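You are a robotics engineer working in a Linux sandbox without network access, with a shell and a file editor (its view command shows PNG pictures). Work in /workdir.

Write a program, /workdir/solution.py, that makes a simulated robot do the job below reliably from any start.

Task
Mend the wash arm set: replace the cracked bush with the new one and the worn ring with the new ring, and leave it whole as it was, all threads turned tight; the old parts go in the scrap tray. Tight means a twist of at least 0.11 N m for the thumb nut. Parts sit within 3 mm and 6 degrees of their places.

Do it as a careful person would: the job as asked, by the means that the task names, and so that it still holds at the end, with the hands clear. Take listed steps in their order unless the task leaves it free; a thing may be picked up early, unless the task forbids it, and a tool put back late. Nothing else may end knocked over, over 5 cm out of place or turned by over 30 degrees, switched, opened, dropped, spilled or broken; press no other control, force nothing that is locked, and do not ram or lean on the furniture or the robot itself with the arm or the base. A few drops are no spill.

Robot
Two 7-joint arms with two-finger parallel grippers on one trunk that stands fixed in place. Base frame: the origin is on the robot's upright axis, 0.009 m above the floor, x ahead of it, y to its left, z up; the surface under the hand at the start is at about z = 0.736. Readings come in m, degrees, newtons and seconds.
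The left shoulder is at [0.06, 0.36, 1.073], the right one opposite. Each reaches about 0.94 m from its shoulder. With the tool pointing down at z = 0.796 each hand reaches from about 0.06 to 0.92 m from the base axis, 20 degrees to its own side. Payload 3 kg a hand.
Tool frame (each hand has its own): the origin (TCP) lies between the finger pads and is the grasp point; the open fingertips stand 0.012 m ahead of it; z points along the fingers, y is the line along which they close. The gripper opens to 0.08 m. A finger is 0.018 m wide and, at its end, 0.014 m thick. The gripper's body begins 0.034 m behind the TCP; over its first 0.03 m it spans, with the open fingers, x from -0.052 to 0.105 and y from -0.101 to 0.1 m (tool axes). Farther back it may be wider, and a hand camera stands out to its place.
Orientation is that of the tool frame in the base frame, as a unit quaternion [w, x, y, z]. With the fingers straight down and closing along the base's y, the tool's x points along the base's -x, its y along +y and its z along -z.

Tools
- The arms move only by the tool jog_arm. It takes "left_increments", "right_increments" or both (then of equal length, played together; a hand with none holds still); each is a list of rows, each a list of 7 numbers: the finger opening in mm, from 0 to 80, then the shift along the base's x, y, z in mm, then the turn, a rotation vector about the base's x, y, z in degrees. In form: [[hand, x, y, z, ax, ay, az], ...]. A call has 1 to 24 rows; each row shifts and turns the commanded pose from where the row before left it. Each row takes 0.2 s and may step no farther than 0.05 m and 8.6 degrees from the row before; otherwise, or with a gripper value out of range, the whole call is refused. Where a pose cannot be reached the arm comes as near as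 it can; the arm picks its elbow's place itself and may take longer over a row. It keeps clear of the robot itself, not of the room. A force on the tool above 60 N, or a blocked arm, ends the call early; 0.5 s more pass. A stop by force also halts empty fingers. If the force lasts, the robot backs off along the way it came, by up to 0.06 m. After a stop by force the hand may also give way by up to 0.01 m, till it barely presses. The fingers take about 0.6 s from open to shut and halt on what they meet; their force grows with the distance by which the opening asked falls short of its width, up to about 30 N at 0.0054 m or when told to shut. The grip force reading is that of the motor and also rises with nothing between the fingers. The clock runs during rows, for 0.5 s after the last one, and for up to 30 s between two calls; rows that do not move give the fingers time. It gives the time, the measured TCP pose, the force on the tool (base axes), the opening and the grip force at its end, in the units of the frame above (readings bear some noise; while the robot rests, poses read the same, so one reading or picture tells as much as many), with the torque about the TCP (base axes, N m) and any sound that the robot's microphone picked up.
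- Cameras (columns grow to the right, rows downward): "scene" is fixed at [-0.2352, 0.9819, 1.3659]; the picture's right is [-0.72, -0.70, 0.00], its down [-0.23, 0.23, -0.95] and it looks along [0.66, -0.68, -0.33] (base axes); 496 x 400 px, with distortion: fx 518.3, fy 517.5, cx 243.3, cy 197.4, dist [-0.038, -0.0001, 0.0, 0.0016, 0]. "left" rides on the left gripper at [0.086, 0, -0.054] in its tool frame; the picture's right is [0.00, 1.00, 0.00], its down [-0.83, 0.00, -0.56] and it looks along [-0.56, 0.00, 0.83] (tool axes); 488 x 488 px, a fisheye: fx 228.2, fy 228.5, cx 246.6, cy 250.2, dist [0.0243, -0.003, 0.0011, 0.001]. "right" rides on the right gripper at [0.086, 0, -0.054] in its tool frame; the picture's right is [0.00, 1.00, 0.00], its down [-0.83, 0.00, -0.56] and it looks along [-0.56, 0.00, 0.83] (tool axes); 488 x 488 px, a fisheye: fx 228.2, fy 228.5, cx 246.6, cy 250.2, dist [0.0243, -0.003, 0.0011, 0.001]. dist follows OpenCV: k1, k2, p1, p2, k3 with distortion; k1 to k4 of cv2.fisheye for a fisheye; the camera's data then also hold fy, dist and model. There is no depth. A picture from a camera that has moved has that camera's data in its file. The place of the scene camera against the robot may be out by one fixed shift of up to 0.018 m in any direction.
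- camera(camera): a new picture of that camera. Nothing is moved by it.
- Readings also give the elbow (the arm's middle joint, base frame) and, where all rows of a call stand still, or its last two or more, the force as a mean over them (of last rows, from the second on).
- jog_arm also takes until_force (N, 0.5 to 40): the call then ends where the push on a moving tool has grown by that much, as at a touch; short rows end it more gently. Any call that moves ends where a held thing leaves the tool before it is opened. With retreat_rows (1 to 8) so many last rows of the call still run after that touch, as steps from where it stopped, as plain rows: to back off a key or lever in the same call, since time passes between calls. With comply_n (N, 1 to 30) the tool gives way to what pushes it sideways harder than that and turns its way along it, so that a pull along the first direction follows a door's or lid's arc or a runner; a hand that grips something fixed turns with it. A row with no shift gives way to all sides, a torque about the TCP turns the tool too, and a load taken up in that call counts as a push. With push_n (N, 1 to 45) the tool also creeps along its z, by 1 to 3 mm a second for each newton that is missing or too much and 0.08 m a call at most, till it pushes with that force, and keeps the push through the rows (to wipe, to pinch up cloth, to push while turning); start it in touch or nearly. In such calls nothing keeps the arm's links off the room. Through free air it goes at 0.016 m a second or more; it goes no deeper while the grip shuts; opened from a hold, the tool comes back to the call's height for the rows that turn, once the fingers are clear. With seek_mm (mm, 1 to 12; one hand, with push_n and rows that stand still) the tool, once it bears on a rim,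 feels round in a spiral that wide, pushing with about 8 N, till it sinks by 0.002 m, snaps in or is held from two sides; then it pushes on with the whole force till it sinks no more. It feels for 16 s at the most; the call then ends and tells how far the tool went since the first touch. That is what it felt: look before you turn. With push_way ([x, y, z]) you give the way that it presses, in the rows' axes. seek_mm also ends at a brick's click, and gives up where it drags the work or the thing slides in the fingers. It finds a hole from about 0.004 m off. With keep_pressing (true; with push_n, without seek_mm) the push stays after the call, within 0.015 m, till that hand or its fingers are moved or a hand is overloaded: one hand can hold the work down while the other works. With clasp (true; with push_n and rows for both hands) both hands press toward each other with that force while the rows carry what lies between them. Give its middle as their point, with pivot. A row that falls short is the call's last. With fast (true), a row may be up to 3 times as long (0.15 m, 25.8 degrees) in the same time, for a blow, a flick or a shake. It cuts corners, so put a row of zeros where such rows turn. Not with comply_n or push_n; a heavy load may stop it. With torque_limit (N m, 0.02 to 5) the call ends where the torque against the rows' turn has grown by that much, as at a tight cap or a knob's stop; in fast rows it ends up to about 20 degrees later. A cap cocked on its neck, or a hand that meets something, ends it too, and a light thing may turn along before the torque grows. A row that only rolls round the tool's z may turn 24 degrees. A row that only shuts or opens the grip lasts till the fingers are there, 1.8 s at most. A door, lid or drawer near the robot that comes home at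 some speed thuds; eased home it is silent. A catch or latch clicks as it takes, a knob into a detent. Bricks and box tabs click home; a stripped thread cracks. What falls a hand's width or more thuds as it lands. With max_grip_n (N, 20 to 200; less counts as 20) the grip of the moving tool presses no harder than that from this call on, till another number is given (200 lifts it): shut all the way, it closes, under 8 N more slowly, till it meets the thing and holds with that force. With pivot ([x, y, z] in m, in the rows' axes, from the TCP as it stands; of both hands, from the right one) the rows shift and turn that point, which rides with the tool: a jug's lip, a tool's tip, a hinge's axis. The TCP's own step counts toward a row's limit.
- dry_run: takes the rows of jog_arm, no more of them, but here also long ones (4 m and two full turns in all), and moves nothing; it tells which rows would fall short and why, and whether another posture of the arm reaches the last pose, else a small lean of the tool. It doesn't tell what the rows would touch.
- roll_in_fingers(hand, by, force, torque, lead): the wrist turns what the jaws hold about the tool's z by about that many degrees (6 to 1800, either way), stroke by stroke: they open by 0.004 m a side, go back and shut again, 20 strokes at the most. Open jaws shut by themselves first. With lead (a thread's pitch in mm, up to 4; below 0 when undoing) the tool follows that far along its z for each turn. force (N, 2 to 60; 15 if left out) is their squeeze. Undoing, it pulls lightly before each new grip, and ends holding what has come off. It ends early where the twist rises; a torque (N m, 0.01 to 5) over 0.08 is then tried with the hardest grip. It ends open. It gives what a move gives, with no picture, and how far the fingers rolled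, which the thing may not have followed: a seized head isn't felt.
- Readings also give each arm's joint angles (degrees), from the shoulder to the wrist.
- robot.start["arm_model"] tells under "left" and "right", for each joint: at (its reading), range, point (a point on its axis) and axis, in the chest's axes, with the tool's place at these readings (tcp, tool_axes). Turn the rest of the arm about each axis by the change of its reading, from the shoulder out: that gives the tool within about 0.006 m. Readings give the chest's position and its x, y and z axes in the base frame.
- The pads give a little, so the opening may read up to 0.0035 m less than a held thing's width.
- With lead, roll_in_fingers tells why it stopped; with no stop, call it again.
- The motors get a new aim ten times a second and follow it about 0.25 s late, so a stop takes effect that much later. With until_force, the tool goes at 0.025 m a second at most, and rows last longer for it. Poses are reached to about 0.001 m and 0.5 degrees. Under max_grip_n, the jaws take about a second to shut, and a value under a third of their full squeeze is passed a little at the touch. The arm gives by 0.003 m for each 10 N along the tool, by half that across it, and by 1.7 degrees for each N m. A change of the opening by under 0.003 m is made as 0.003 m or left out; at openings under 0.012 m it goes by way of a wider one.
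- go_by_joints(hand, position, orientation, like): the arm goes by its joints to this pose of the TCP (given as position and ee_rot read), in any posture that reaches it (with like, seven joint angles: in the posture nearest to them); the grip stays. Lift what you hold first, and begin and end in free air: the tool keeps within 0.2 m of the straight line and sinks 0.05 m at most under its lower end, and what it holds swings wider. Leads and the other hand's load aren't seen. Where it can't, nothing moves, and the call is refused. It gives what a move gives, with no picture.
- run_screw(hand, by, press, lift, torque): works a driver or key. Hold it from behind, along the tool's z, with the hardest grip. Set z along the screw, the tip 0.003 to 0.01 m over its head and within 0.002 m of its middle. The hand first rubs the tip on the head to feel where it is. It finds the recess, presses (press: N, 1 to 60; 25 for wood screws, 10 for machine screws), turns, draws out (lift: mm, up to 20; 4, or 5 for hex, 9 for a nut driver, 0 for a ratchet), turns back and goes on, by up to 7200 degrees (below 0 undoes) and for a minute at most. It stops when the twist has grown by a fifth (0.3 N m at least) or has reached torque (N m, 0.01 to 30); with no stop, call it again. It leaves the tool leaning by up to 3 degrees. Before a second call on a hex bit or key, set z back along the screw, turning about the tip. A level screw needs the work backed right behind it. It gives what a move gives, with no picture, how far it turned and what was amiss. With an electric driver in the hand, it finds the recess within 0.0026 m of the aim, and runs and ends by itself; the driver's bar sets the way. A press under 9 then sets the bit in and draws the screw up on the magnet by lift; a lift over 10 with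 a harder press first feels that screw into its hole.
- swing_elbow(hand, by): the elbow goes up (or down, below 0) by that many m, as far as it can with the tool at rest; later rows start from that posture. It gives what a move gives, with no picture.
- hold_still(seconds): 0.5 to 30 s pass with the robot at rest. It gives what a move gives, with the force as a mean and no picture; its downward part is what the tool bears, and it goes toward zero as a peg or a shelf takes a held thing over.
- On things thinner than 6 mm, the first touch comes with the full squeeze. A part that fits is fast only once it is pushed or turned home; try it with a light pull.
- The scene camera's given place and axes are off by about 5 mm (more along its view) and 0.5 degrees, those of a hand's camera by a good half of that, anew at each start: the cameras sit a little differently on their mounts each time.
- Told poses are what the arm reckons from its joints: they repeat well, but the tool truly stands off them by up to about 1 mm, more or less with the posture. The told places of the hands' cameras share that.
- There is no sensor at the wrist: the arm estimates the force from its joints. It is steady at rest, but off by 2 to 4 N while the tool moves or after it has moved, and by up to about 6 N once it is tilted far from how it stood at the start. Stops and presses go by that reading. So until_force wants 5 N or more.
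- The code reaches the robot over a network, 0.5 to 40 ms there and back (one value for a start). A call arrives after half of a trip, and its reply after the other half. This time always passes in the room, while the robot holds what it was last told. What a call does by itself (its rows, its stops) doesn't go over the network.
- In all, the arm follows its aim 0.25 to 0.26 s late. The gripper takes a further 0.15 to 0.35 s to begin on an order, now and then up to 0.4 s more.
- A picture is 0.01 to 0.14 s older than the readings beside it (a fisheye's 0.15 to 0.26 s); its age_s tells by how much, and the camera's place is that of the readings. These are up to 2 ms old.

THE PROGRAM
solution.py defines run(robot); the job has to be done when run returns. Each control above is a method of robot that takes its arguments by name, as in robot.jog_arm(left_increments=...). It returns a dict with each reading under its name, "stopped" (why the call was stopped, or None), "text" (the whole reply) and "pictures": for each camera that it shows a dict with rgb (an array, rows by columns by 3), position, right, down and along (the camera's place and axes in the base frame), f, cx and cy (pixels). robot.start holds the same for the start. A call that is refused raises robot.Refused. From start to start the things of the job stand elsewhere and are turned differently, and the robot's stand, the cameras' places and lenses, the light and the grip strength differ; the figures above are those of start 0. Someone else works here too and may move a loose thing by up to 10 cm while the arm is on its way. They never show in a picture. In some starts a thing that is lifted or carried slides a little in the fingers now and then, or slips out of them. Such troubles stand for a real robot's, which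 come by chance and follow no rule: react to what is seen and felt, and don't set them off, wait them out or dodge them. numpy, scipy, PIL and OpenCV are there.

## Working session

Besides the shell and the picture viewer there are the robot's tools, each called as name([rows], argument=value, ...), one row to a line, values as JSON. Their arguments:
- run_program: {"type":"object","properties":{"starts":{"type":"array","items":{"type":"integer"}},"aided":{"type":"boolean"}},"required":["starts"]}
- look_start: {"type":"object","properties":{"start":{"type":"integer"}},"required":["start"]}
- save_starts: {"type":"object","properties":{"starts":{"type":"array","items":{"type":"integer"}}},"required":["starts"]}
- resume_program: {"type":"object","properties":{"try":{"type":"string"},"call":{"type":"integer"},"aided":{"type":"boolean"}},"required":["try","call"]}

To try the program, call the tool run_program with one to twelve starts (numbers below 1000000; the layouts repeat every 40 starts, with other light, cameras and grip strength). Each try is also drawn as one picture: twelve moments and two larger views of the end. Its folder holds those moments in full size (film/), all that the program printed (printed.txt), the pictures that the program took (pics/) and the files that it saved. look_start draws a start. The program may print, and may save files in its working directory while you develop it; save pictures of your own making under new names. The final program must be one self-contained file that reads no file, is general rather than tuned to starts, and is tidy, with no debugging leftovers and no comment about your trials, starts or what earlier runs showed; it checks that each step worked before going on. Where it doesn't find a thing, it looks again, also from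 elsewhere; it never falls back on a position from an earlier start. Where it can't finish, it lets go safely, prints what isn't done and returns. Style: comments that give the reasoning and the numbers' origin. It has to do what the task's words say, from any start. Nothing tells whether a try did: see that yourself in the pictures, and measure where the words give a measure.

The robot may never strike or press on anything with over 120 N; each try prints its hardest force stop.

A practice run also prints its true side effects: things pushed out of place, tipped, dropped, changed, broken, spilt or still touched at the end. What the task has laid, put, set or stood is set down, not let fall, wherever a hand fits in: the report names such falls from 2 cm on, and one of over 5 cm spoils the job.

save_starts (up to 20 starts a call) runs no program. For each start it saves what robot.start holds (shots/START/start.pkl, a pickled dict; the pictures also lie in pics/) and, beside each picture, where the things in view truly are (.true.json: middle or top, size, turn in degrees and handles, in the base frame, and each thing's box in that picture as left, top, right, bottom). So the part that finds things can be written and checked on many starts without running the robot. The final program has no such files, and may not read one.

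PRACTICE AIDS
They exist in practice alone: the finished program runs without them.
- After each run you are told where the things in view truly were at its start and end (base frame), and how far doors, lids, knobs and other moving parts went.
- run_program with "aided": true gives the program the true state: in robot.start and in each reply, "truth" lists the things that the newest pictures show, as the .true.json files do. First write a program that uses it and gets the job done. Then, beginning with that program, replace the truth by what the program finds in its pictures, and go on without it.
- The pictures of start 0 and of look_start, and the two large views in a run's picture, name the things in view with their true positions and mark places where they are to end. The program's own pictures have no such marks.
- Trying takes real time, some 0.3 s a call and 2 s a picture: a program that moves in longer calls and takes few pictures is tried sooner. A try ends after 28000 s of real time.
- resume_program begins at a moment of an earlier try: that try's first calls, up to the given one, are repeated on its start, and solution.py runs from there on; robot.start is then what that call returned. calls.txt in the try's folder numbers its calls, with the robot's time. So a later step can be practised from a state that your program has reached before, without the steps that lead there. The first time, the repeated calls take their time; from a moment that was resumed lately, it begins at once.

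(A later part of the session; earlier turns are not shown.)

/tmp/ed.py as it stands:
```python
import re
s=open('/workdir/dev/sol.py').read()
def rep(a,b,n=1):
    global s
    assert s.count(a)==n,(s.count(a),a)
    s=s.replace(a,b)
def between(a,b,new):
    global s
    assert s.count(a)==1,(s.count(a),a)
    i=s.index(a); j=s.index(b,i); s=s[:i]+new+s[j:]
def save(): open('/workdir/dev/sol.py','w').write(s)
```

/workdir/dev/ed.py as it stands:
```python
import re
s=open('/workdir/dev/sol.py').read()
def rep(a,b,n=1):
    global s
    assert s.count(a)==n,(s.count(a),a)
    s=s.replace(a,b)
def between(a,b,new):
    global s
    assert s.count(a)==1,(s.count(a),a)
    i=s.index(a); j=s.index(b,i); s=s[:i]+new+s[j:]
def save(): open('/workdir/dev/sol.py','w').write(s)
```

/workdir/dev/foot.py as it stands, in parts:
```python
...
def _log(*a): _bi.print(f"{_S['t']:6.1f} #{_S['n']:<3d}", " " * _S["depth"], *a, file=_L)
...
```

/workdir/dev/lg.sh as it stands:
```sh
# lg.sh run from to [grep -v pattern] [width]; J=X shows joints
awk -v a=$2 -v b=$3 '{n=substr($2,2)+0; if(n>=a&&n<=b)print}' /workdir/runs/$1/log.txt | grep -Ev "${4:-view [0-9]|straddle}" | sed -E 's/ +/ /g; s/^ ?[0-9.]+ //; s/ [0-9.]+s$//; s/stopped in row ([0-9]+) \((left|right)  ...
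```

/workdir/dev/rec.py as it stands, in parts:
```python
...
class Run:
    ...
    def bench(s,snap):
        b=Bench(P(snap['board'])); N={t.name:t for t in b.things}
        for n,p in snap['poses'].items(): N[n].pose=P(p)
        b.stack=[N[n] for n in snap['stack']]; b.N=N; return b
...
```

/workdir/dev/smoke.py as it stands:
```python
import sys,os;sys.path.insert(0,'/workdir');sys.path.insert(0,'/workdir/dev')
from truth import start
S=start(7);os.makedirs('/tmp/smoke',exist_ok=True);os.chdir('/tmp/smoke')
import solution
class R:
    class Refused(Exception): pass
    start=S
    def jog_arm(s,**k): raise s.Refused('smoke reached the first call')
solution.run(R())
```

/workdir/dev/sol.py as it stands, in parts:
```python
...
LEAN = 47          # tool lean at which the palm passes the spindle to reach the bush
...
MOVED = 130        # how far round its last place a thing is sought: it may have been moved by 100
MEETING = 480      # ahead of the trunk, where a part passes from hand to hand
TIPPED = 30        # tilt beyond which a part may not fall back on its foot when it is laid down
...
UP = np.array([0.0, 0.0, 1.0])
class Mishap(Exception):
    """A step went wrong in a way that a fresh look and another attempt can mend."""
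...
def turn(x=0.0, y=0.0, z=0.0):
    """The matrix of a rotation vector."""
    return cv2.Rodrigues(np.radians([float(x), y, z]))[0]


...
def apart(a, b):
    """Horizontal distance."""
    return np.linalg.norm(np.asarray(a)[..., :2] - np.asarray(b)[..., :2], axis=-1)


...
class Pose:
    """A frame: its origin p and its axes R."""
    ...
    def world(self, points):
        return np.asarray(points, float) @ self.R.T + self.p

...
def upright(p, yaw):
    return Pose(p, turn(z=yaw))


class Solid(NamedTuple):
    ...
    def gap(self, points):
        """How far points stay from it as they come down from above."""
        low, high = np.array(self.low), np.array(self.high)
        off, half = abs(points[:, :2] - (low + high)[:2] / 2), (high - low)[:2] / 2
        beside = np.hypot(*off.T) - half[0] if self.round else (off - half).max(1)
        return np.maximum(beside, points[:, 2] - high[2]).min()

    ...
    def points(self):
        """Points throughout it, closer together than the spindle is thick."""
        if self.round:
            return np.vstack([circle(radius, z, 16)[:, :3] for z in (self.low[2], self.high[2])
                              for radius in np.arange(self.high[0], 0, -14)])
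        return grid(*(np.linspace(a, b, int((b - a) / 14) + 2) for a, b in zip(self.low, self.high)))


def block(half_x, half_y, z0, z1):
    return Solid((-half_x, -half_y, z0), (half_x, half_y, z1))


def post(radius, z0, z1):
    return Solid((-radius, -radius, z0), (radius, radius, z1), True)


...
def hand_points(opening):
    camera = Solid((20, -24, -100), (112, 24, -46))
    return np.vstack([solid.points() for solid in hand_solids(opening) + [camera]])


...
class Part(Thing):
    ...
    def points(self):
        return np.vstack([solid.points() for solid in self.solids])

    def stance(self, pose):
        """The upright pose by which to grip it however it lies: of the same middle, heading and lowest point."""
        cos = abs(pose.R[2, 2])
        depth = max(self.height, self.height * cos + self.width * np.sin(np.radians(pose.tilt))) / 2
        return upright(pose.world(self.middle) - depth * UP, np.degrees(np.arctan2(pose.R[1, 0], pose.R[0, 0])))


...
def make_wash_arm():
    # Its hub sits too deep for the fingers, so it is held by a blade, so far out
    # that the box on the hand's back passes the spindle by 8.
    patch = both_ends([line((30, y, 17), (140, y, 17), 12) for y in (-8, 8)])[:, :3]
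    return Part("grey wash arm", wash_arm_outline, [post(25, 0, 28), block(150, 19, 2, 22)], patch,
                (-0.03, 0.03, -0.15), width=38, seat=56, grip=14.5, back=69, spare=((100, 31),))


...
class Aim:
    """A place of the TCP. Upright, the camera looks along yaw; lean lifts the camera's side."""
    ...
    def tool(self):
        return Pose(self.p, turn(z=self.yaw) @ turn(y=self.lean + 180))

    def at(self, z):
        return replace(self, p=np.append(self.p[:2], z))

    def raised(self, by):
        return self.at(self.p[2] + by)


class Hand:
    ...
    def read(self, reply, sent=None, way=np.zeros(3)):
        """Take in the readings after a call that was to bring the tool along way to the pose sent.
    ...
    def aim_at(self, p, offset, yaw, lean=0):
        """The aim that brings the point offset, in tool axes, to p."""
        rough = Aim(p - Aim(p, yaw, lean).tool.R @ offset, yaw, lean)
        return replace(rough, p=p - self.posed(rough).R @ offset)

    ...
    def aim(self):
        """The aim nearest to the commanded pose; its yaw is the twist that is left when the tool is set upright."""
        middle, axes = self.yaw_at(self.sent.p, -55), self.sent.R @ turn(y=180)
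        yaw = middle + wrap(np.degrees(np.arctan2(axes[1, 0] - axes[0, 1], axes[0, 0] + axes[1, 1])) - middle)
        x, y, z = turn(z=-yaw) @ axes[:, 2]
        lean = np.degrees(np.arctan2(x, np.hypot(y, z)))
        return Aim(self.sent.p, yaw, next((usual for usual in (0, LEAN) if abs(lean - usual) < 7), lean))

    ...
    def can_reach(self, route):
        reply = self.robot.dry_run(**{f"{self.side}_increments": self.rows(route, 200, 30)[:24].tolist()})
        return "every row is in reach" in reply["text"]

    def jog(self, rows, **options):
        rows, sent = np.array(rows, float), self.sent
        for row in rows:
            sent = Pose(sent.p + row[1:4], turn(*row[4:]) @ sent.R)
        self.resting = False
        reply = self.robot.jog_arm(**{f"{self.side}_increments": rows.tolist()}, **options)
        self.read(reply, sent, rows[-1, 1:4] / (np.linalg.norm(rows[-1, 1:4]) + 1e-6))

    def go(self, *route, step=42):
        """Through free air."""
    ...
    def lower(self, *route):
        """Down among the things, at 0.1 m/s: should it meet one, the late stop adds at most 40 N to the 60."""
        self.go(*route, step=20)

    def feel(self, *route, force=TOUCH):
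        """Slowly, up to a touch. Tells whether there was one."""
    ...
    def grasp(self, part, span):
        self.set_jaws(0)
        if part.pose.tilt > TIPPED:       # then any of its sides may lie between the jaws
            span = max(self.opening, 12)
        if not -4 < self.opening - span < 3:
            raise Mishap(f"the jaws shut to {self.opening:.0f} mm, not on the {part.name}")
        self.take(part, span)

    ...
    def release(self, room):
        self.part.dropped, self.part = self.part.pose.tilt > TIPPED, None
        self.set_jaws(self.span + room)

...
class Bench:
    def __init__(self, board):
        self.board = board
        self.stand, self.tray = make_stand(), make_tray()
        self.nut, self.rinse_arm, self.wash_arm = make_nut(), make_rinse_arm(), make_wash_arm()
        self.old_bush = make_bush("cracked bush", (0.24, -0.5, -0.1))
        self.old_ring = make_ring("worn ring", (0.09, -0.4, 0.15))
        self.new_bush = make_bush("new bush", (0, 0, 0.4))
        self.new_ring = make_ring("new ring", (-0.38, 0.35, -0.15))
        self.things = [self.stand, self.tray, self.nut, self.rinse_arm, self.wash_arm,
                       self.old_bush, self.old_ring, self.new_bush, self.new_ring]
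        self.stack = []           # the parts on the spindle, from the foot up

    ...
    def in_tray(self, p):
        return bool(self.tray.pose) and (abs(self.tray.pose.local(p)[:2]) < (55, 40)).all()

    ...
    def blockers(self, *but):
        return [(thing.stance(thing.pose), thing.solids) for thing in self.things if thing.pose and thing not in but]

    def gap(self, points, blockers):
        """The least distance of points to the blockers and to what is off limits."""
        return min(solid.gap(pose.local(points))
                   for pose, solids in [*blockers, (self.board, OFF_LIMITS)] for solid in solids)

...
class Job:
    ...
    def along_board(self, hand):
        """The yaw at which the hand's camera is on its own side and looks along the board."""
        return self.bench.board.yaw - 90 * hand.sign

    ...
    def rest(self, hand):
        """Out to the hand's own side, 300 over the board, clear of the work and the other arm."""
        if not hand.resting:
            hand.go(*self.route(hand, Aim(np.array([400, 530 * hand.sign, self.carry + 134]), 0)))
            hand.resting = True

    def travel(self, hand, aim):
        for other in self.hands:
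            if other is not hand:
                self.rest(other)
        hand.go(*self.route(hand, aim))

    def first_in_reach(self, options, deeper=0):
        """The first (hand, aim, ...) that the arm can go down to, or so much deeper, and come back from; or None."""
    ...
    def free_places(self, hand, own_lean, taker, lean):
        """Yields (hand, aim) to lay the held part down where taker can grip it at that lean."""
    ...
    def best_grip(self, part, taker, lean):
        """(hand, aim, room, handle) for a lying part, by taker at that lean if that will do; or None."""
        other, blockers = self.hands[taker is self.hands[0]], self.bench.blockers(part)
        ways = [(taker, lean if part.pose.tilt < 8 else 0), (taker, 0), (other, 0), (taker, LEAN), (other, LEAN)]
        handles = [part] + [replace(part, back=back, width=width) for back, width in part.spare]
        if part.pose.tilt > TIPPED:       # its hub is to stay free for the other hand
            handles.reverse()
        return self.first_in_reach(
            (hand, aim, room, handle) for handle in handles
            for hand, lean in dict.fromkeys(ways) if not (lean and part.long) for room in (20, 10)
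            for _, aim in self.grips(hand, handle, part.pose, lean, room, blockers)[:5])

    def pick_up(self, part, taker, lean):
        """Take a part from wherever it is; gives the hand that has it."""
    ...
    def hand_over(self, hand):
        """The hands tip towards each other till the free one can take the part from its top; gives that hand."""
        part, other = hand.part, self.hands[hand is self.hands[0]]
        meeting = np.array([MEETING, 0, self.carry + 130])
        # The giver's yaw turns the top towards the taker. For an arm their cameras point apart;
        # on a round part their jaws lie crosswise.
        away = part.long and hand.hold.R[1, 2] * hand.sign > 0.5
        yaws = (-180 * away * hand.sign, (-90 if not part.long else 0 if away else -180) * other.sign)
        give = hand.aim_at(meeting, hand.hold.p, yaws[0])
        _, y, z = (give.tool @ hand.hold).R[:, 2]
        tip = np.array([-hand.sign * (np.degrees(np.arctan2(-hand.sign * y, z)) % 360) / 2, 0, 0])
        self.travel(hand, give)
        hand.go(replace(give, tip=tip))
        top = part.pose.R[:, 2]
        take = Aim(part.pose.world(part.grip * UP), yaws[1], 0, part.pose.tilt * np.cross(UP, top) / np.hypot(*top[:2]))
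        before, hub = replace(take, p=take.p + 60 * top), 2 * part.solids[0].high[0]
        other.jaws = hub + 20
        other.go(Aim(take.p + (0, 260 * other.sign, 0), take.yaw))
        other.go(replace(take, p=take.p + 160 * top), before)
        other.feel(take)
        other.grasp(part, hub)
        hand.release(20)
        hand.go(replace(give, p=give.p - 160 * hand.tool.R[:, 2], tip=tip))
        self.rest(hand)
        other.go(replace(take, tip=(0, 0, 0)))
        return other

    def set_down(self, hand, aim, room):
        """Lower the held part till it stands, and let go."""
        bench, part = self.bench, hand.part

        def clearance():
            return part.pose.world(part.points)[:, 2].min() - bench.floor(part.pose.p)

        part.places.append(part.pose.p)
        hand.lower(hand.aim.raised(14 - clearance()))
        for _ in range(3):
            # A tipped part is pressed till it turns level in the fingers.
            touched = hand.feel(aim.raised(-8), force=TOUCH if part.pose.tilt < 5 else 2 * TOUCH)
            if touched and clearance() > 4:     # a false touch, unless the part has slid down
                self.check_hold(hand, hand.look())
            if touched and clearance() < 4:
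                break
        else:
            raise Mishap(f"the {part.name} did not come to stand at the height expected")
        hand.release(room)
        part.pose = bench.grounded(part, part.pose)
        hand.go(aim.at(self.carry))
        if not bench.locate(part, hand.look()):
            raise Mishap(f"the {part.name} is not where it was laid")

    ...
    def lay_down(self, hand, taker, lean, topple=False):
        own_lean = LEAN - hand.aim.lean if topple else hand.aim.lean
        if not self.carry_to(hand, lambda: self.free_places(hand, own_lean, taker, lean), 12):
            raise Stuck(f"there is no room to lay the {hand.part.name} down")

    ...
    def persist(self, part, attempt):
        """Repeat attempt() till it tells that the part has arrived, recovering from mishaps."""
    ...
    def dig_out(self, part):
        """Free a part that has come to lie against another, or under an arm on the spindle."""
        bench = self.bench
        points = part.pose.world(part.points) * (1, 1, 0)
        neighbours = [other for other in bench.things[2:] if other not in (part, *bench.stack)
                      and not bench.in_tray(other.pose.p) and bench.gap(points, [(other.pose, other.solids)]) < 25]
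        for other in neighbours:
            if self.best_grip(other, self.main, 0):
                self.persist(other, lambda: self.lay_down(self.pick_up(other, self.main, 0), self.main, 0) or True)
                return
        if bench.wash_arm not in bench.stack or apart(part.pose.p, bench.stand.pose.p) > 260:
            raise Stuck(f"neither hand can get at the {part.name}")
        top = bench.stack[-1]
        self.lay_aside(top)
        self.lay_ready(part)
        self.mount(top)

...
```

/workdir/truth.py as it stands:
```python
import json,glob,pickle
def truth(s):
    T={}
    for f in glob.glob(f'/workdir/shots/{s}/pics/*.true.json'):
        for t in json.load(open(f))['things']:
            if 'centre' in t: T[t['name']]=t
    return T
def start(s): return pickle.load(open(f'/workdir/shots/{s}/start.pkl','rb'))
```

```bash
cd /workdir/dev; cat > /tmp/e.py <<'E'
exec(open('/workdir/dev/ed.py').read())
between('''        """The upright pose by which to grip it''','''        return upright(pose.world(self.middle)''','''        """The upright pose by which to grip it and keep clear of it, however it lies. On its side it reaches lower."""
        depth = max(self.height, self.width * np.sin(np.radians(pose.tilt))) / 2
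''')
between('''        self.travel(hand, give)
''','''    def set_down(''','''        try:
            self.travel(hand, give)
            hand.go(replace(give, tip=tip))
            top, hub = part.pose.R[:, 2], 2 * part.solids[0].high[0]
            take = Aim(part.pose.world(part.grip * UP), yaws[1], 0, part.pose.tilt * np.cross(UP, top) / np.hypot(*top[:2]))
            other.jaws = hub + 20
            other.go(Aim(take.p + (0, 260 * other.sign, 0), take.yaw))
            other.go(*(replace(take, p=take.p + distance * top) for distance in (160, 40)))
            other.feel(take)
            other.grasp(part, hub)
            hand.release(20)
        finally:
            for each in sorted(self.hands, key=lambda each: bool(each.part)):
                if each.part:
                    each.go(replace(each.aim, lean=0))
                elif not each.resting:
                    each.jog([[each.jaws, *-40 * each.tool.R[:, 2], 0, 0, 0]] * 4)
                    self.rest(each)
        return other

''')
rep('MEETING = 480 ','MEETING = 540 ')
rep('''        self.things = [self.stand, self.tray, self.nut, self.rinse_arm, self.wash_arm,
                       self.old_bush, self.old_ring, self.new_bush, self.new_ring]
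''','''        self.parts = [self.nut, self.rinse_arm, self.wash_arm, self.old_bush, self.old_ring, self.new_bush, self.new_ring]
        self.things = [self.stand, self.tray, *self.parts]
''')
between('''        points = part.pose.world(part.points) * (1, 1, 0)''','''                self.persist(other''','''        points = part.pose.world(part.points)[:, None]
        for other in bench.parts:
            loose = other not in (part, *bench.stack) and not bench.in_tray(other.pose.p)
            if loose and apart(points, other.pose.world(other.points)).min() < 25 and self.best_grip(other, self.main, 0):
''')
rep('''            handles.reverse()
''','''            handles.reverse()
        if part.dropped:                  # it may lie on something
            handles += [replace(handle, grip=handle.grip + 4) for handle in handles]
''')
rep('for room in (20, 10)','for room in (20, 10, 6)')
rep('[post(25, 0, 28), block(150, 19, 2, 22)], patch,','[post(25, 0, 28), block(85, 19, 2, 22), block(150, 16, 2, 22)], patch,')
save()
E
python3 /tmp/e.py; cat > lab.py <<'E'

# ================= DEV ONLY: drop lab =================
def _spin(part, R): return Pose(part.middle, R) @ Pose(-part.middle)
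def _mischief(j, part, kind, rng):
    b = j.bench
    if kind in (90, -90, 180):
        keep = part.back, part.width
        if part.long: part.back, part.width = part.spare[-1]
        try: hand = j.pick_up(part, j.main, 0)
        finally: part.back, part.width = keep
        hand.hold = hand.hold @ _spin(part, turn(x=kind)); part.pose = hand.tool @ hand.hold
        hand = j.hand_over(hand)
        ch = j.check_hold; j.check_hold = lambda *a: False
        try: j.lay_down(hand, j.main, 0)
        except Mishap: pass
        finally: del j.check_hold
    else:
        hand = j.pick_up(part, j.main, 0)
        if kind == "rim":
            aim = j.first_in_reach(j.free_places(hand, LEAN, j.main, 0))[1]
            j.travel(hand, aim); low = replace(aim, lean=86).at(b.board.p[2] + 62)
            if b.gap(low.tool.world(np.vstack([hand_points(60), block(50, 50, -300, -200).points()])), b.blockers(part)) > 5 and hand.can_reach([low]):
                hand.lower(low); hand.release(12); hand.go(aim.at(j.carry))
            else:
                hand.lower(aim.raised(80)); hand.release(12); hand.go(aim.at(j.carry))
        else:
            others = [p for p in b.parts if p is not part and p not in b.stack and p.long]
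            for _ in range(50):
                if kind == "stand": p = b.stand.pose.world((rng.uniform(-100, 100) * (0.3 if part.long else 1), 0, 0)) + b.board.R @ (-rng.uniform(20, 75), 0, 0)
                else: p = others[rng.integers(len(others))].pose.world((rng.uniform(-80, 80), rng.uniform(-25, 25), 0))
                aim = hand.aim_at(p, hand.hold.p, j.along_board(hand) + rng.uniform(-10, 10)).at(j.carry)
                if j.first_in_reach([(hand, aim)]): break
            j.travel(hand, aim); hand.release(12)
    part.dropped = True
def _trial(j, part, kind, rng):
    if part in _LOST: return
    _log("TRIAL", part.name, kind)
    try:
        try: _mischief(j, part, kind, rng)
        except Mishap as m: _log("MISCHIEF MISHAP", m)
        first = [1]
        def attempt():
            if first: first.pop(); raise Mishap(f"the {part.name} slipped (lab)")
            j.lay_down(j.pick_up(part, j.main, 0), j.main, 0); return True
        j.persist(part, attempt)
        _log("RESULT", part.name, kind, "tilt", _S["truth"][part.name]["tilt"])
    except Stuck as s:
        _log("RESULT", part.name, kind, "STUCK", s); _LOST.append(part)
        if any(h.part for h in j.hands): raise
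_LOST = []; _steps0 = Job.steps
def print(*a): _log("PRINT", *a)
def _steps(j):
    st = _steps0(j); lay = _S["layout"]; rng = np.random.default_rng(lay + SEED)
    def T(name, kind): return ("lab", lambda: _trial(j, getattr(j.bench, name), kind, rng))
    return PLAN(st, T, lay)
Job.steps = _steps
E
cat > mkl.sh <<'E'
(cat /workdir/dev/sol.py /workdir/dev/foot.py; echo "SEED=$1; PLAN=lambda st,T,lay: $2"; cat /workdir/dev/lab.py) > /workdir/solution.py && python3 -m py_compile /workdir/solution.py && rm -rf /workdir/__pycache__ && echo built
E
sh mkl.sh 0 'st[:2]+[T("nut",180),T("new_ring","rim"),st[2],T("rinse_arm",[90,-90,180][lay%3])]'; python3 smoke.py | tail -3; tail -3 /tmp/smoke/log.txt | cut -c1-150
```

```text
built
   0.0 #0     REFUSED jog_arm {'right_increments': [[80.0, -9.425000000000011, -40.287499999999994, -1.4849736025419134, 0.0, -7.016709298534876e-15, 
   0.0 #0     PRINT While taking the right hand away: smoke reached the first call.
   0.0 #0    cpu 2.338836519
```

run_program(starts=[0,1,2,3], aided=true)

```text
start 0: the program ran to its end; ended at 170 s after 73 calls; force stops 0; side effects: none; picture: runs/021_start0/film.png
truly, at the start (base frame, m): new bush middle [0.572, 0.203, 0.75], turned 152.0 degrees; grey wash arm middle [0.771, 0.03, 0.812], turned -78.0 degrees; new ring middle [0.453, 0.095, 0.743], turned 96.0 degrees; steel rinse arm middle [0.771, 0.03, 0.851], turned -78.0 degrees; thumb nut middle [0.771, 0.03, 0.872], turned -78.0 degrees; cracked bush middle [0.771, 0.03, 0.79], turned -78.0 degrees; worn ring middle [0.771, 0.03, 0.833], turned -78.0 degrees; scrap tray top [0.734, -0.295, 0.746], turned -78.0 degrees; service stand middle [0.771, 0.03, 0.809], turned -78.0 degrees; green kit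 board middle [0.742, 0.024, 0.739], turned -78.0 degrees; scrap tray middle [0.734, -0.295, 0.757], turned -78.0 degrees
truly, at the end (base frame, m): new bush middle [0.572, 0.203, 0.75], turned 152.0 degrees; grey wash arm middle [0.771, 0.03, 0.812], turned -78.0 degrees; new ring middle [0.453, 0.095, 0.743], turned 96.0 degrees; steel rinse arm middle [0.771, 0.03, 0.851], turned -78.0 degrees; thumb nut middle [0.54, 0.0, 0.745], turned 105.0 degrees; cracked bush middle [0.771, 0.03, 0.79], turned -78.0 degrees; worn ring middle [0.771, 0.03, 0.833], turned -78.0 degrees; scrap tray top [0.734, -0.295, 0.746], turned -78.0 degrees

start 1: the program ran to its end; ended at 172 s after 75 calls; force stops 0; side effects: none; picture: runs/021_start1/film.png
truly, at the start (base frame, m): new bush middle [0.629, 0.335, 0.751], turned -154.0 degrees; grey wash arm middle [0.683, 0.136, 0.813], turned -87.0 degrees; new ring middle [0.559, 0.329, 0.75], turned 141.0 degrees; steel rinse arm middle [0.683, 0.136, 0.852], turned -87.0 degrees; thumb nut middle [0.683, 0.136, 0.873], turned -87.0 degrees; cracked bush middle [0.683, 0.136, 0.791], turned -87.0 degrees; worn ring middle [0.683, 0.136, 0.834], turned -87.0 degrees; scrap tray top [0.596, -0.179, 0.747], turned -87.0 degrees; scrap tray middle [0.596, -0.179, 0.758], turned -87.0 degrees; service stand middle [0.683, 0.136, 0.809], turned -87.0 degrees; green kit board middle [0.653, 0.135, 0.74], turned -87.0 degrees
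truly, at the end (base frame, m): new bush middle [0.629, 0.335, 0.751], turned -154.0 degrees; grey wash arm middle [0.683, 0.136, 0.813], turned -87.0 degrees; new ring middle [0.559, 0.329, 0.75], turned 141.0 degrees; steel rinse arm middle [0.683, 0.136, 0.852], turned -87.0 degrees; thumb nut middle [0.539, 0.0, 0.752], turned 94.0 degrees; cracked bush middle [0.683, 0.136, 0.791], turned -87.0 degrees; worn ring middle [0.683, 0.136, 0.834], turned -87.0 degrees; scrap tray top [0.596, -0.179, 0.747], turned -87.0 degrees

start 2: the program ran to its end; ended at 169 s after 72 calls; force stops 0; side effects: none; picture: runs/021_start2/film.png
truly, at the start (base frame, m): new bush middle [0.601, 0.333, 0.767], turned -138.0 degrees; grey wash arm middle [0.738, 0.144, 0.829], turned -90.0 degrees; new ring middle [0.525, 0.316, 0.764], turned -72.0 degrees; steel rinse arm middle [0.738, 0.144, 0.868], turned -90.0 degrees; thumb nut middle [0.738, 0.144, 0.889], turned -90.0 degrees; cracked bush middle [0.738, 0.144, 0.807], turned -90.0 degrees; worn ring middle [0.738, 0.144, 0.85], turned -90.0 degrees; scrap tray top [0.635, -0.167, 0.763], turned -90.0 degrees; scrap tray middle [0.635, -0.167, 0.774], turned -90.0 degrees
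truly, at the end (base frame, m): new bush middle [0.601, 0.333, 0.767], turned -138.0 degrees; grey wash arm middle [0.737, 0.144, 0.829], turned -89.0 degrees; new ring middle [0.525, 0.316, 0.764], turned -72.0 degrees; steel rinse arm middle [0.737, 0.144, 0.868], turned -89.0 degrees; thumb nut middle [0.541, 0.0, 0.768], turned 89.0 degrees; cracked bush middle [0.737, 0.144, 0.807], turned -89.0 degrees; worn ring middle [0.737, 0.144, 0.85], turned -89.0 degrees; scrap tray top [0.635, -0.167, 0.763], turned -90.0 degrees

start 3: the program ran to its end; ended at 170 s after 72 calls; force stops 0; side effects: none; picture: runs/021_start3/film.png
truly, at the start (base frame, m): new bush middle [0.693, 0.116, 0.761], turned -18.0 degrees; grey wash arm middle [0.721, -0.022, 0.823], turned -96.0 degrees; new ring middle [0.494, 0.154, 0.754], turned -173.0 degrees; steel rinse arm middle [0.721, -0.022, 0.862], turned -96.0 degrees; thumb nut middle [0.721, -0.022, 0.883], turned -96.0 degrees; cracked bush middle [0.721, -0.022, 0.801], turned -96.0 degrees; worn ring middle [0.721, -0.022, 0.844], turned -96.0 degrees; scrap tray top [0.582, -0.318, 0.757], turned -96.0 degrees; scrap tray middle [0.582, -0.318, 0.768], turned -96.0 degrees; service stand middle [0.721, -0.022, 0.819], turned -96.0 degrees; green kit board middle [0.691, -0.019, 0.75], turned -96.0 degrees
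truly, at the end (base frame, m): new bush middle [0.693, 0.116, 0.761], turned -18.0 degrees; grey wash arm middle [0.721, -0.022, 0.823], turned -96.0 degrees; new ring middle [0.494, 0.154, 0.754], turned -173.0 degrees; steel rinse arm middle [0.721, -0.022, 0.862], turned -96.0 degrees; thumb nut middle [0.54, 0.0, 0.762], turned -167.0 degrees; cracked bush middle [0.721, -0.022, 0.801], turned -96.0 degrees; worn ring middle [0.721, -0.022, 0.844], turned -96.0 degrees; scrap tray top [0.582, -0.318, 0.757], turned -96.0 degrees; scrap tray middle [0.582, -0.318, 0.768], turned -96.0 degrees; red crew t-shirt middle [0.715, -0.587, 0.791], its own corners (two of the hem, then the upper outer ends) [[0.621, -0.585, 0.75], [0.727, -0.57, 0.749], [0.621, -0.706, 0.759], [0.653, -0.52, 0.748]], the middle of its top edge [0.821, -0.631, 0.752], 12% lying open
```

```bash
cd /workdir; J=X sh dev/lg.sh 021_start0 58 75 'view [0-9]|find ' 330; for i in 1 2 3; do grep -A7 hand_over runs/021_start$i/log.txt | tail -2| sed -E 's/ +/ /g' | cut -c1-300; done
```

```text
#58 see thumb nut v18 g1 s 0.79 vis 1.00 [716.2 286.1 742.3] err [0.2 0.1 0.3]
#58 > descend left 20
#59 l 2 [ -0.2 -0.7 -35. 0 0 0 ] -> [716.7 286.2 778. ] o 56.2 F [-0.2 -0.4 0 ] J [ -8 45 15 100 -18 38 -61] 
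#60 l 1 [ -0.1 0 -19.9 0 0 0 ] {uf: 7} -> [715.9 285.8 758.4] o 56.2 F [ 0.1 -0.2 -1.6] J [ -7 47 14 99 -18 36 -60] 
#61 l 1 [0 0 0 0 0 0.] -> [715.9 285.9 758.5] o 34.4 F [ 0 -0.3 -1.8] J [ -7 47 14 99 -18 36 -60] 
#61 > lift left
#62 l 6 [ 0 0 150 0 0 0.] -> [716. 286.3 908.3] o 34.4 F [-1.9 0.4 1.6] J [-11 31 19 101 -13 50 -64] 
#62 > hand_over left
#63 l 10 [-176. -286.2 128.2 0 0 78.3] -> [ 540.2 0 1036.3] o 34.4 F [ 1.5 -2.1 -1.2] J [ 17 11 21 110 -5 59 40] 
#64 l 11 [ 0 0 0 -89.9 0 0 ] -> [ 540.1 0.7 1036.4] o 34.4 F [-2.8 -2. -0.4] J [ -4 15 25 128 102 73 -55] 
#65 r 11 [140 256.5 -4.3 0 0 90 ] -> [ 539.7 -272.4 1037.1] o 55.9 F [ 2. -0.4 0.2] J [ 25 -8 -14 133 -2 55 -78] 
#66 r 14 [ -0.1 219.8 0 89.7 -0.3 0 ] -> [ 539.5 -53.6 1036. ] o 55.9 F [ 1.8 -2. -1.2] J [ 31 12 -18 132 103 85 -144] 
#66 REFUSED jog_arm {'right_increments': [[56.0, 0.00456685039966942, 0.8893207767931273, -0.0013651793949520652, -0.00044657525974066355, 0.000898950904165491, 0.0014939818057048524], [56.0, 0.004566850399783107, 0.8893207767931344, -0.0013651793949520652, -0.0004469303604576268, 0.0007872872354064768, 0.0014759831747949987], [
#67 r 4 [ -0.6 -160 0.3 0 0 0 ] -> [ 537.4 -212.8 1036.6] o 55.9 F [ 1.1 1.4 -2. ] J [ 22 12 -31 134 87 99 -145] 
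#68 r 16 [-139. -316.5 5.5 -57. 57.6 -89.8] -> [ 398.9 -531. 1041.2] o 55.9 F [1.6 0.9 0.4] J [-38 -28 11 151 6 57 -32] 
#69 l 11 [ 0 0 0 90 0 0.] -> [ 540.8 0.3 1036.9] o 34.4 F [ 0.6 -1.3 -1.3] J [ 17 11 21 110 -5 59 40] 
#69 PRINT Stopped: the rows must be a list of 1 to 24 entries. Not done: lab; lab; take the rinse arm off; lab.
#69 > withdraw
#70 l 15 [ 0 0 -294.2 0 0.1 0 ] {uf: 7} -> [540.4 0.5 755.2] o 34.4 F [-0.8 -0.1 -1. ] STOP15 force on the tool changed by as much as was asked; the commanded pose now lies on the row's line, as far along as the tool go J [ 22 40 13 113 -18 28 49] 
#71 l 1 [0 0 0 0 0 0.] -> [540.4 0.5 755.1] o 48.5 F [-0.6 -0.4 -1.9] J [ 22 40 14 113 -18 28 49] 
#72 l 18 [-140.3 529.9 287.1 0 0 0 ] -> [ 401.2 529.3 1042.2] o 48.5 F [-0.7 -0.7 -0.3] J [-13 -28 -13 151 -7 57 -20] 
#72 cpu 21.450534674
 147.2 #69 jog_ r 4 [ 0. -160. 0. 0. 0. 0.] -> [ 539.5 -212.5 1037.2] o 56.1 F [1.4 2.1 0.9] M [0.5, -0.25, -0.35] J [ 30 13 -39 133 88 102 -144] 
 151.0 #70 jog_ r 16 [-140.1 -316.8 6.6 -57.4 57.2 -89.9] -> [ 399.3 -530.1 1043.3] o 56.1 F [-0.2 1.7 1.3] M [-0.18, -0.06, -0.05] J [-35 -28 8 151 4 57 -30] 
 145.0 #66 jog_ r 4 [ -0.3 -160. -0.6 0. 0. 0. ] -> [ 539.1 -213.4 1052.4] o 56.0 F [-0.9 1.4 0.7] M [0.05, 0.25, -0.16] J [ 50 17 -61 134 91 107 -142] 
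 148.9 #67 jog_ r 16 [-140.4 -316.2 6.2 -57.5 57.1 -89.9] -> [ 398.4 -531. 1059.4] o 56.0 F [0.2 1.2 0.8] M [-0.31, 0.03, 0.13] J [-30 -29 3 150 2 60 -28] 
 146.3 #66 jog_ l 4 [ 1.4 160. 0.8 0. 0. 0. ] -> [ 540.6 213.7 1050.1] o 56.0 F [ 0.5 -1.7 0.5] M [-0.07, -0.22, -0.27] J [ 16 10 -25 133 85 98 -142] 
 150.2 #67 jog_ l 16 [-141.8 316.6 4. 57.6 56.4 90.1] -> [ 399. 531.4 1053.3] o 56.0 F [-0.4 -1.2 0.4] M [0.02, -0.21, -0.05] J [-38 -29 11 150 6 59 -32] 
```

```bash
cd /workdir/dev; cat > /tmp/e.py <<'E'
exec(open('/workdir/dev/ed.py').read())
rep('''        lean = np.degrees(np.arctan2(x, np.hypot(y, z)))
''','''        lean = np.degrees(np.arctan2(x, z)) if z > 0.5 else 0       # any further, and it is tipped
''')
rep("x, y, z = turn(z=-yaw) @ axes[:, 2]","x, _, z = turn(z=-yaw) @ axes[:, 2]")
rep("each.go(replace(each.aim, lean=0))","each.go(each.aim)")
save()
E
python3 /tmp/e.py; sh mkl.sh 0 'st[:2]+[T("nut",180),T("new_ring","rim"),st[2],T("rinse_arm",[90,-90,180][lay%3])]'; python3 smoke.py | tail -3
```

```text
built
```

run_program(starts=[1,2,3], aided=true)

```text
start 1: the program ran to its end; ended at 597 s after 383 calls; force stops 0; side effects: none; picture: runs/022_start1/film.png
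truly, at the start (base frame, m): new bush middle [0.629, 0.335, 0.751], turned -154.0 degrees; grey wash arm middle [0.683, 0.136, 0.813], turned -87.0 degrees; new ring middle [0.559, 0.329, 0.75], turned 141.0 degrees; steel rinse arm middle [0.683, 0.136, 0.852], turned -87.0 degrees; thumb nut middle [0.683, 0.136, 0.873], turned -87.0 degrees; cracked bush middle [0.683, 0.136, 0.791], turned -87.0 degrees; worn ring middle [0.683, 0.136, 0.834], turned -87.0 degrees; scrap tray top [0.596, -0.179, 0.747], turned -87.0 degrees; scrap tray middle [0.596, -0.179, 0.758], turned -87.0 degrees; service stand middle [0.683, 0.136, 0.809], turned -87.0 degrees; green kit board middle [0.653, 0.135, 0.74], turned -87.0 degrees
truly, at the end (base frame, m): new bush middle [0.629, 0.335, 0.751], turned -154.0 degrees; grey wash arm middle [0.683, 0.136, 0.813], turned -87.0 degrees; new ring middle [0.586, 0.267, 0.75], turned -159.0 degrees; steel rinse arm middle [0.53, 0.229, 0.754], turned -87.0 degrees; thumb nut middle [0.583, 0.391, 0.752], turned 78.0 degrees; cracked bush middle [0.683, 0.136, 0.791], turned -87.0 degrees; worn ring middle [0.683, 0.136, 0.834], turned -87.0 degrees; scrap tray top [0.596, -0.179, 0.747], turned -87.0 degrees

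start 2: the program ran to its end; ended at 545 s after 323 calls; force stops 0; side effects: none; picture: runs/022_start2/film.png
truly, at the start (base frame, m): new bush middle [0.601, 0.333, 0.767], turned -138.0 degrees; grey wash arm middle [0.738, 0.144, 0.829], turned -90.0 degrees; new ring middle [0.525, 0.316, 0.764], turned -72.0 degrees; steel rinse arm middle [0.738, 0.144, 0.868], turned -90.0 degrees; thumb nut middle [0.738, 0.144, 0.889], turned -90.0 degrees; cracked bush middle [0.738, 0.144, 0.807], turned -90.0 degrees; worn ring middle [0.738, 0.144, 0.85], turned -90.0 degrees; scrap tray top [0.635, -0.167, 0.763], turned -90.0 degrees; scrap tray middle [0.635, -0.167, 0.774], turned -90.0 degrees
truly, at the end (base frame, m): new bush middle [0.601, 0.333, 0.767], turned -138.0 degrees; grey wash arm middle [0.738, 0.144, 0.829], turned -89.0 degrees; new ring middle [0.634, 0.261, 0.766], turned -26.0 degrees; steel rinse arm middle [0.555, 0.106, 0.77], turned -90.0 degrees; thumb nut middle [0.674, 0.404, 0.768], turned 42.0 degrees; cracked bush middle [0.738, 0.144, 0.807], turned -89.0 degrees; worn ring middle [0.738, 0.144, 0.85], turned -90.0 degrees; scrap tray top [0.635, -0.167, 0.763], turned -90.0 degrees

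start 3: the program ran to its end; ended at 420 s after 261 calls; force stops 0; side effects: none; picture: runs/022_start3/film.png
truly, at the start (base frame, m): new bush middle [0.693, 0.116, 0.761], turned -18.0 degrees; grey wash arm middle [0.721, -0.022, 0.823], turned -96.0 degrees; new ring middle [0.494, 0.154, 0.754], turned -173.0 degrees; steel rinse arm middle [0.721, -0.022, 0.862], turned -96.0 degrees; thumb nut middle [0.721, -0.022, 0.883], turned -96.0 degrees; cracked bush middle [0.721, -0.022, 0.801], turned -96.0 degrees; worn ring middle [0.721, -0.022, 0.844], turned -96.0 degrees; scrap tray top [0.582, -0.318, 0.757], turned -96.0 degrees; scrap tray middle [0.582, -0.318, 0.768], turned -96.0 degrees; service stand middle [0.721, -0.022, 0.819], turned -96.0 degrees; green kit board middle [0.691, -0.019, 0.75], turned -96.0 degrees
truly, at the end (base frame, m): new bush middle [0.695, 0.083, 0.761], turned -12.0 degrees; grey wash arm middle [0.721, -0.022, 0.823], turned -96.0 degrees; new ring middle [0.608, -0.011, 0.76], turned 72.0 degrees; steel rinse arm middle [0.559, 0.061, 0.764], turned -96.0 degrees; thumb nut middle [0.736, -0.285, 0.762], turned -65.0 degrees; cracked bush middle [0.721, -0.022, 0.801], turned -96.0 degrees; worn ring middle [0.721, -0.022, 0.844], turned -96.0 degrees; scrap tray top [0.582, -0.318, 0.757], turned -96.0 degrees; scrap tray middle [0.582, -0.318, 0.768], turned -96.0 degrees; red crew t-shirt middle [0.715, -0.587, 0.791], its own corners (two of the hem, then the upper outer ends) [[0.621, -0.585, 0.75], [0.727, -0.57, 0.749], [0.621, -0.706, 0.759], [0.653, -0.52, 0.748]], the middle of its top edge [0.821, -0.631, 0.752], 12% lying open
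```

```bash
cd /workdir; cat > dev/ll.sh <<'E'
for d in /workdir/runs/$1; do echo "== $d"; grep -E "TRIAL|RESULT|MISCH|PRINT|hand_over|set_upright|dig_out|FALLEN|Traceback|Error|REFUSED|thud" $d/log.txt | grep -v "(lab)\|turned over first" | sed -E 's/ +/ /g; s/^ ?[0-9.]+ //; s/PRINT (Trying again: )?//' | cut -c1-${2:-110} | tr '\n' ';'; echo; done
E
sh dev/ll.sh '022*'; grep -A12 hand_over runs/022_start1/log.txt | sed -E 's/ +/ /g; s/^ ?[0-9.]+ //; s/jog_ //' | cut -c1-190 | awk 'NR>=15 && NR<=28 || NR>=43'
```

```text
== /workdir/runs/022_start1
#54 TRIAL thumb nut 180;#63 > hand_over left;#103 > set_upright left left 0;#103 > hand_over left;#151 RESULT thumb nut 180 tilt 0;#151 TRIAL new ring rim;#164 MISCHIEF MISHAP the left hand was stopped: stopped in row 6 (left hand): the arm was blocked (forearm on ;#190 RESULT new ring rim tilt 0;#206 TRIAL steel rinse arm -90;#215 > hand_over left;#247 the steel rinse arm did not come to stand at the height expected.;#258 the steel rinse arm did not come to stand at the height expected.;#269 the steel rinse arm did not come to stand at the height expected.;#280 the steel rinse arm did not come to stand at the height expected.;#291 the steel rinse arm did not come to stand at the height expected.;#302 the steel rinse arm did not come to stand at the height expected.;#313 the steel rinse arm did not come to stand at the height expected.;#318 jog_ r 8 [ 0. 0. -142.8 -0. 0.1 0. ] -> [431.2 103.8 823.5] o 0.0 F [ 0.5 -1. 2. ] M [0.11, -0.05, -0.05];#318 the steel rinse arm slipped out of the fingers.;#340 > set_upright left left 0;#340 > hand_over left;#343 the steel rinse arm slipped out of the fingers.;#382 RESULT steel rinse arm -90 tilt 0;#382 Done: the set is whole and tight, and the old parts are in the tray.;
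== /workdir/runs/022_start2
#54 TRIAL thumb nut 180;#63 > hand_over left;#103 > set_upright left left 0;#103 > hand_over left;#151 RESULT thumb nut 180 tilt 0;#151 TRIAL new ring rim;#196 RESULT new ring rim tilt 0;#212 TRIAL steel rinse arm 180;#221 > hand_over left;#268 > set_upright left left 0;#268 > hand_over left;#322 RESULT steel rinse arm 180 tilt 0;#322 Done: the set is whole and tight, and the old parts are in the tray.;
== /workdir/runs/022_start3
#54 TRIAL thumb nut 180;#63 > hand_over right;#103 > set_upright right right 0;#103 > hand_over right;#151 RESULT thumb nut 180 tilt 0;#151 TRIAL new ring rim;#164 MISCHIEF MISHAP the right hand was stopped: stopped in row 6 (right hand): the arm was blocked; the comma;#178 the new ring is not where it was.;#198 RESULT new ring rim tilt 0;#214 TRIAL steel rinse arm 90;#223 > hand_over right;#232 MISCHIEF MISHAP the jaws shut to 0 mm, not on the steel rinse arm;#258 RESULT steel rinse arm 90 tilt 0;#258 Done: the set is whole and tight, and the old parts are in the tray.;
#103 > hand_over left
#104 l 4 [-39.1 -30.9 128.3 -0. 0. 26.9] -> [ 540. 0.9 1038.3] o 33.9 F [-0.4 0.6 -4.2] M [0.12, -0.09, -0.08] J [ 1 13 38 110 -9 60 43] 
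#105 l 11 [ -0. -0.2 -0.1 -89.8 0. -0. ] -> [ 539.2 -0.1 1038.2] o 33.9 F [-1.2 -1.1 1.5] M [0.3, 0.05, -0.14] J [-29 21 52 128 97 64 -56] 
#106 r 11 [139.2 255.6 -5.1 0. -0. 90. ] -> [ 540. -275.1 1038.1] o 55.9 F [0.2 1. 1.6] M [-0.08, -0.13, -0.04] J [ 35 -9 -24 133 -5 55 -77] 
#107 r 14 [ -0.6 220.1 -0. 90.1 -0.9 -0. ] -> [ 538.6 -55.4 1038.4] o 55.9 F [1.8 2.1 0.4] M [0.51, -0.45, -0.25] J [ 46 13 -34 133 105 88 -144] 
#108 r 3 [ 0.4 40.1 -0. -0. 0. 0. ] {'until_force': 7} -> [ 538.5 -15.1 1038.4] o 55.9 F [2.8 2.2 1.7] M [0.42, -0.3, -0.22] J [ 48 14 -31 131 109 84 -143] 
#109 r 1 [0. 0. 0. 0. 0. 0.] -> [ 538.4 -15. 1038.4] o 34.1 F [1.9 3. 1.8] M [0.45, -0.27, -0.25] J [ 48 14 -31 131 109 84 -143] 
#110 l 1 [0. 0. 0. 0. 0. 0.] -> [ 539.4 -0.2 1037.3] o 53.9 F [-2. -0.8 2.2] M [0.33, -0.09, 0.01] J [-29 21 52 128 97 64 -56] 
#111 l 4 [ 0.2 160. 1.1 0. 0. 0. ] -> [ 539.8 159.3 1038.4] o 53.9 F [-1.8 -1.3 1.7] M [0.3, -0.1, -0.15] J [-43 13 44 134 84 83 -53] 
#112 l 11 [-140. 370.1 4.4 89.8 -0. 0. ] -> [ 399.7 529.3 1043.7] o 53.9 F [ 0.7 0.6 -1.9] M [0.16, -0.04, 0.07] J [-67 -35 38 150 24 62 -46] 
#113 r 11 [ 0. 0. 0. -90.1 0.9 0. ] -> [ 539.3 -14.9 1038.5] o 34.1 F [-0.6 1.5 1.3] M [-0.13, -0.17, -0.15] J [ 70 11 -36 112 7 59 -59] 
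#113 > lay_down right left 0
#113 > carry_to right 12
--
#340 > hand_over left
#341 l 17 [ 27.3 -206.5 140. -0. -0. 89.3] -> [418.4 195.2 909.6] o 0.0 F [-0.4 0.5 -1.6] M [0.15, -0.14, -0.05] stopped in row 7 (left hand): the held thing left the tool; the commanded pos
#342 l 4 [ -0.4 -0.2 160. 0. 0. 0. ] -> [ 417. 195.8 1069.6] o 0.0 F [-0.2 1.2 -3.5] M [0.06, 0.0, -0.08] J [-112 36 141 145 -24 65 7] {'hardest press of base, trunk or arm so far': '104 N',
#343 l 9 [-18. 335. -26.4 -0.1 0.1 37.8] -> [ 399.2 531.1 1043.1] o 0.0 F [-0.1 1. -2.3] M [0.02, -0.07, 0.06] J [-146 49 125 148 -41 71 7] {'hardest press of base, trunk or arm so far': '10
#343 PRINT Trying again: the steel rinse arm slipped out of the fingers.
#343 > recover steel rinse arm
#344 l 1 [0. 0. 0. 0. 0. 0.] -> [ 399.6 530.7 1043.2] o 47.7 F [ 0.5 0.5 -2.6] M [0.08, 0.14, 0.11] J [-146 49 125 148 -41 71 7] {'hardest press of base, trunk or arm so far': '104 N', 'stop
#345 l 1 [ 0. 0. -0. 0.1 0. -0. ] -> [ 399.5 530.7 1043.2] o 47.7 F [ 0.5 0.5 -2.6] M [0.1, 0.15, 0.1] J [-146 49 125 148 -41 71 7] {'hardest press of base, trunk or arm so far': '104 N', 's
#346 view 89 left
#346 find stand v89 s 0.81 [680.7 139.2 743.2] err [-2.3 3.2 0.7] yaw 0.8 tilt 0.0/0 (old) 0.01s
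#346 > search_fallen steel rinse arm
#346 > look_round 
#348 l 11 [ 76.2 -416.5 -134. 0. 0. 53.1] -> [475.3 113.4 909.4] o 79.6 F [-0.3 1.5 -2.9] M [-0.05, -0.08, 0.03] J [-106 -6 137 140 7 36 79] {'hardest press of base, trunk or arm so far': '1
```

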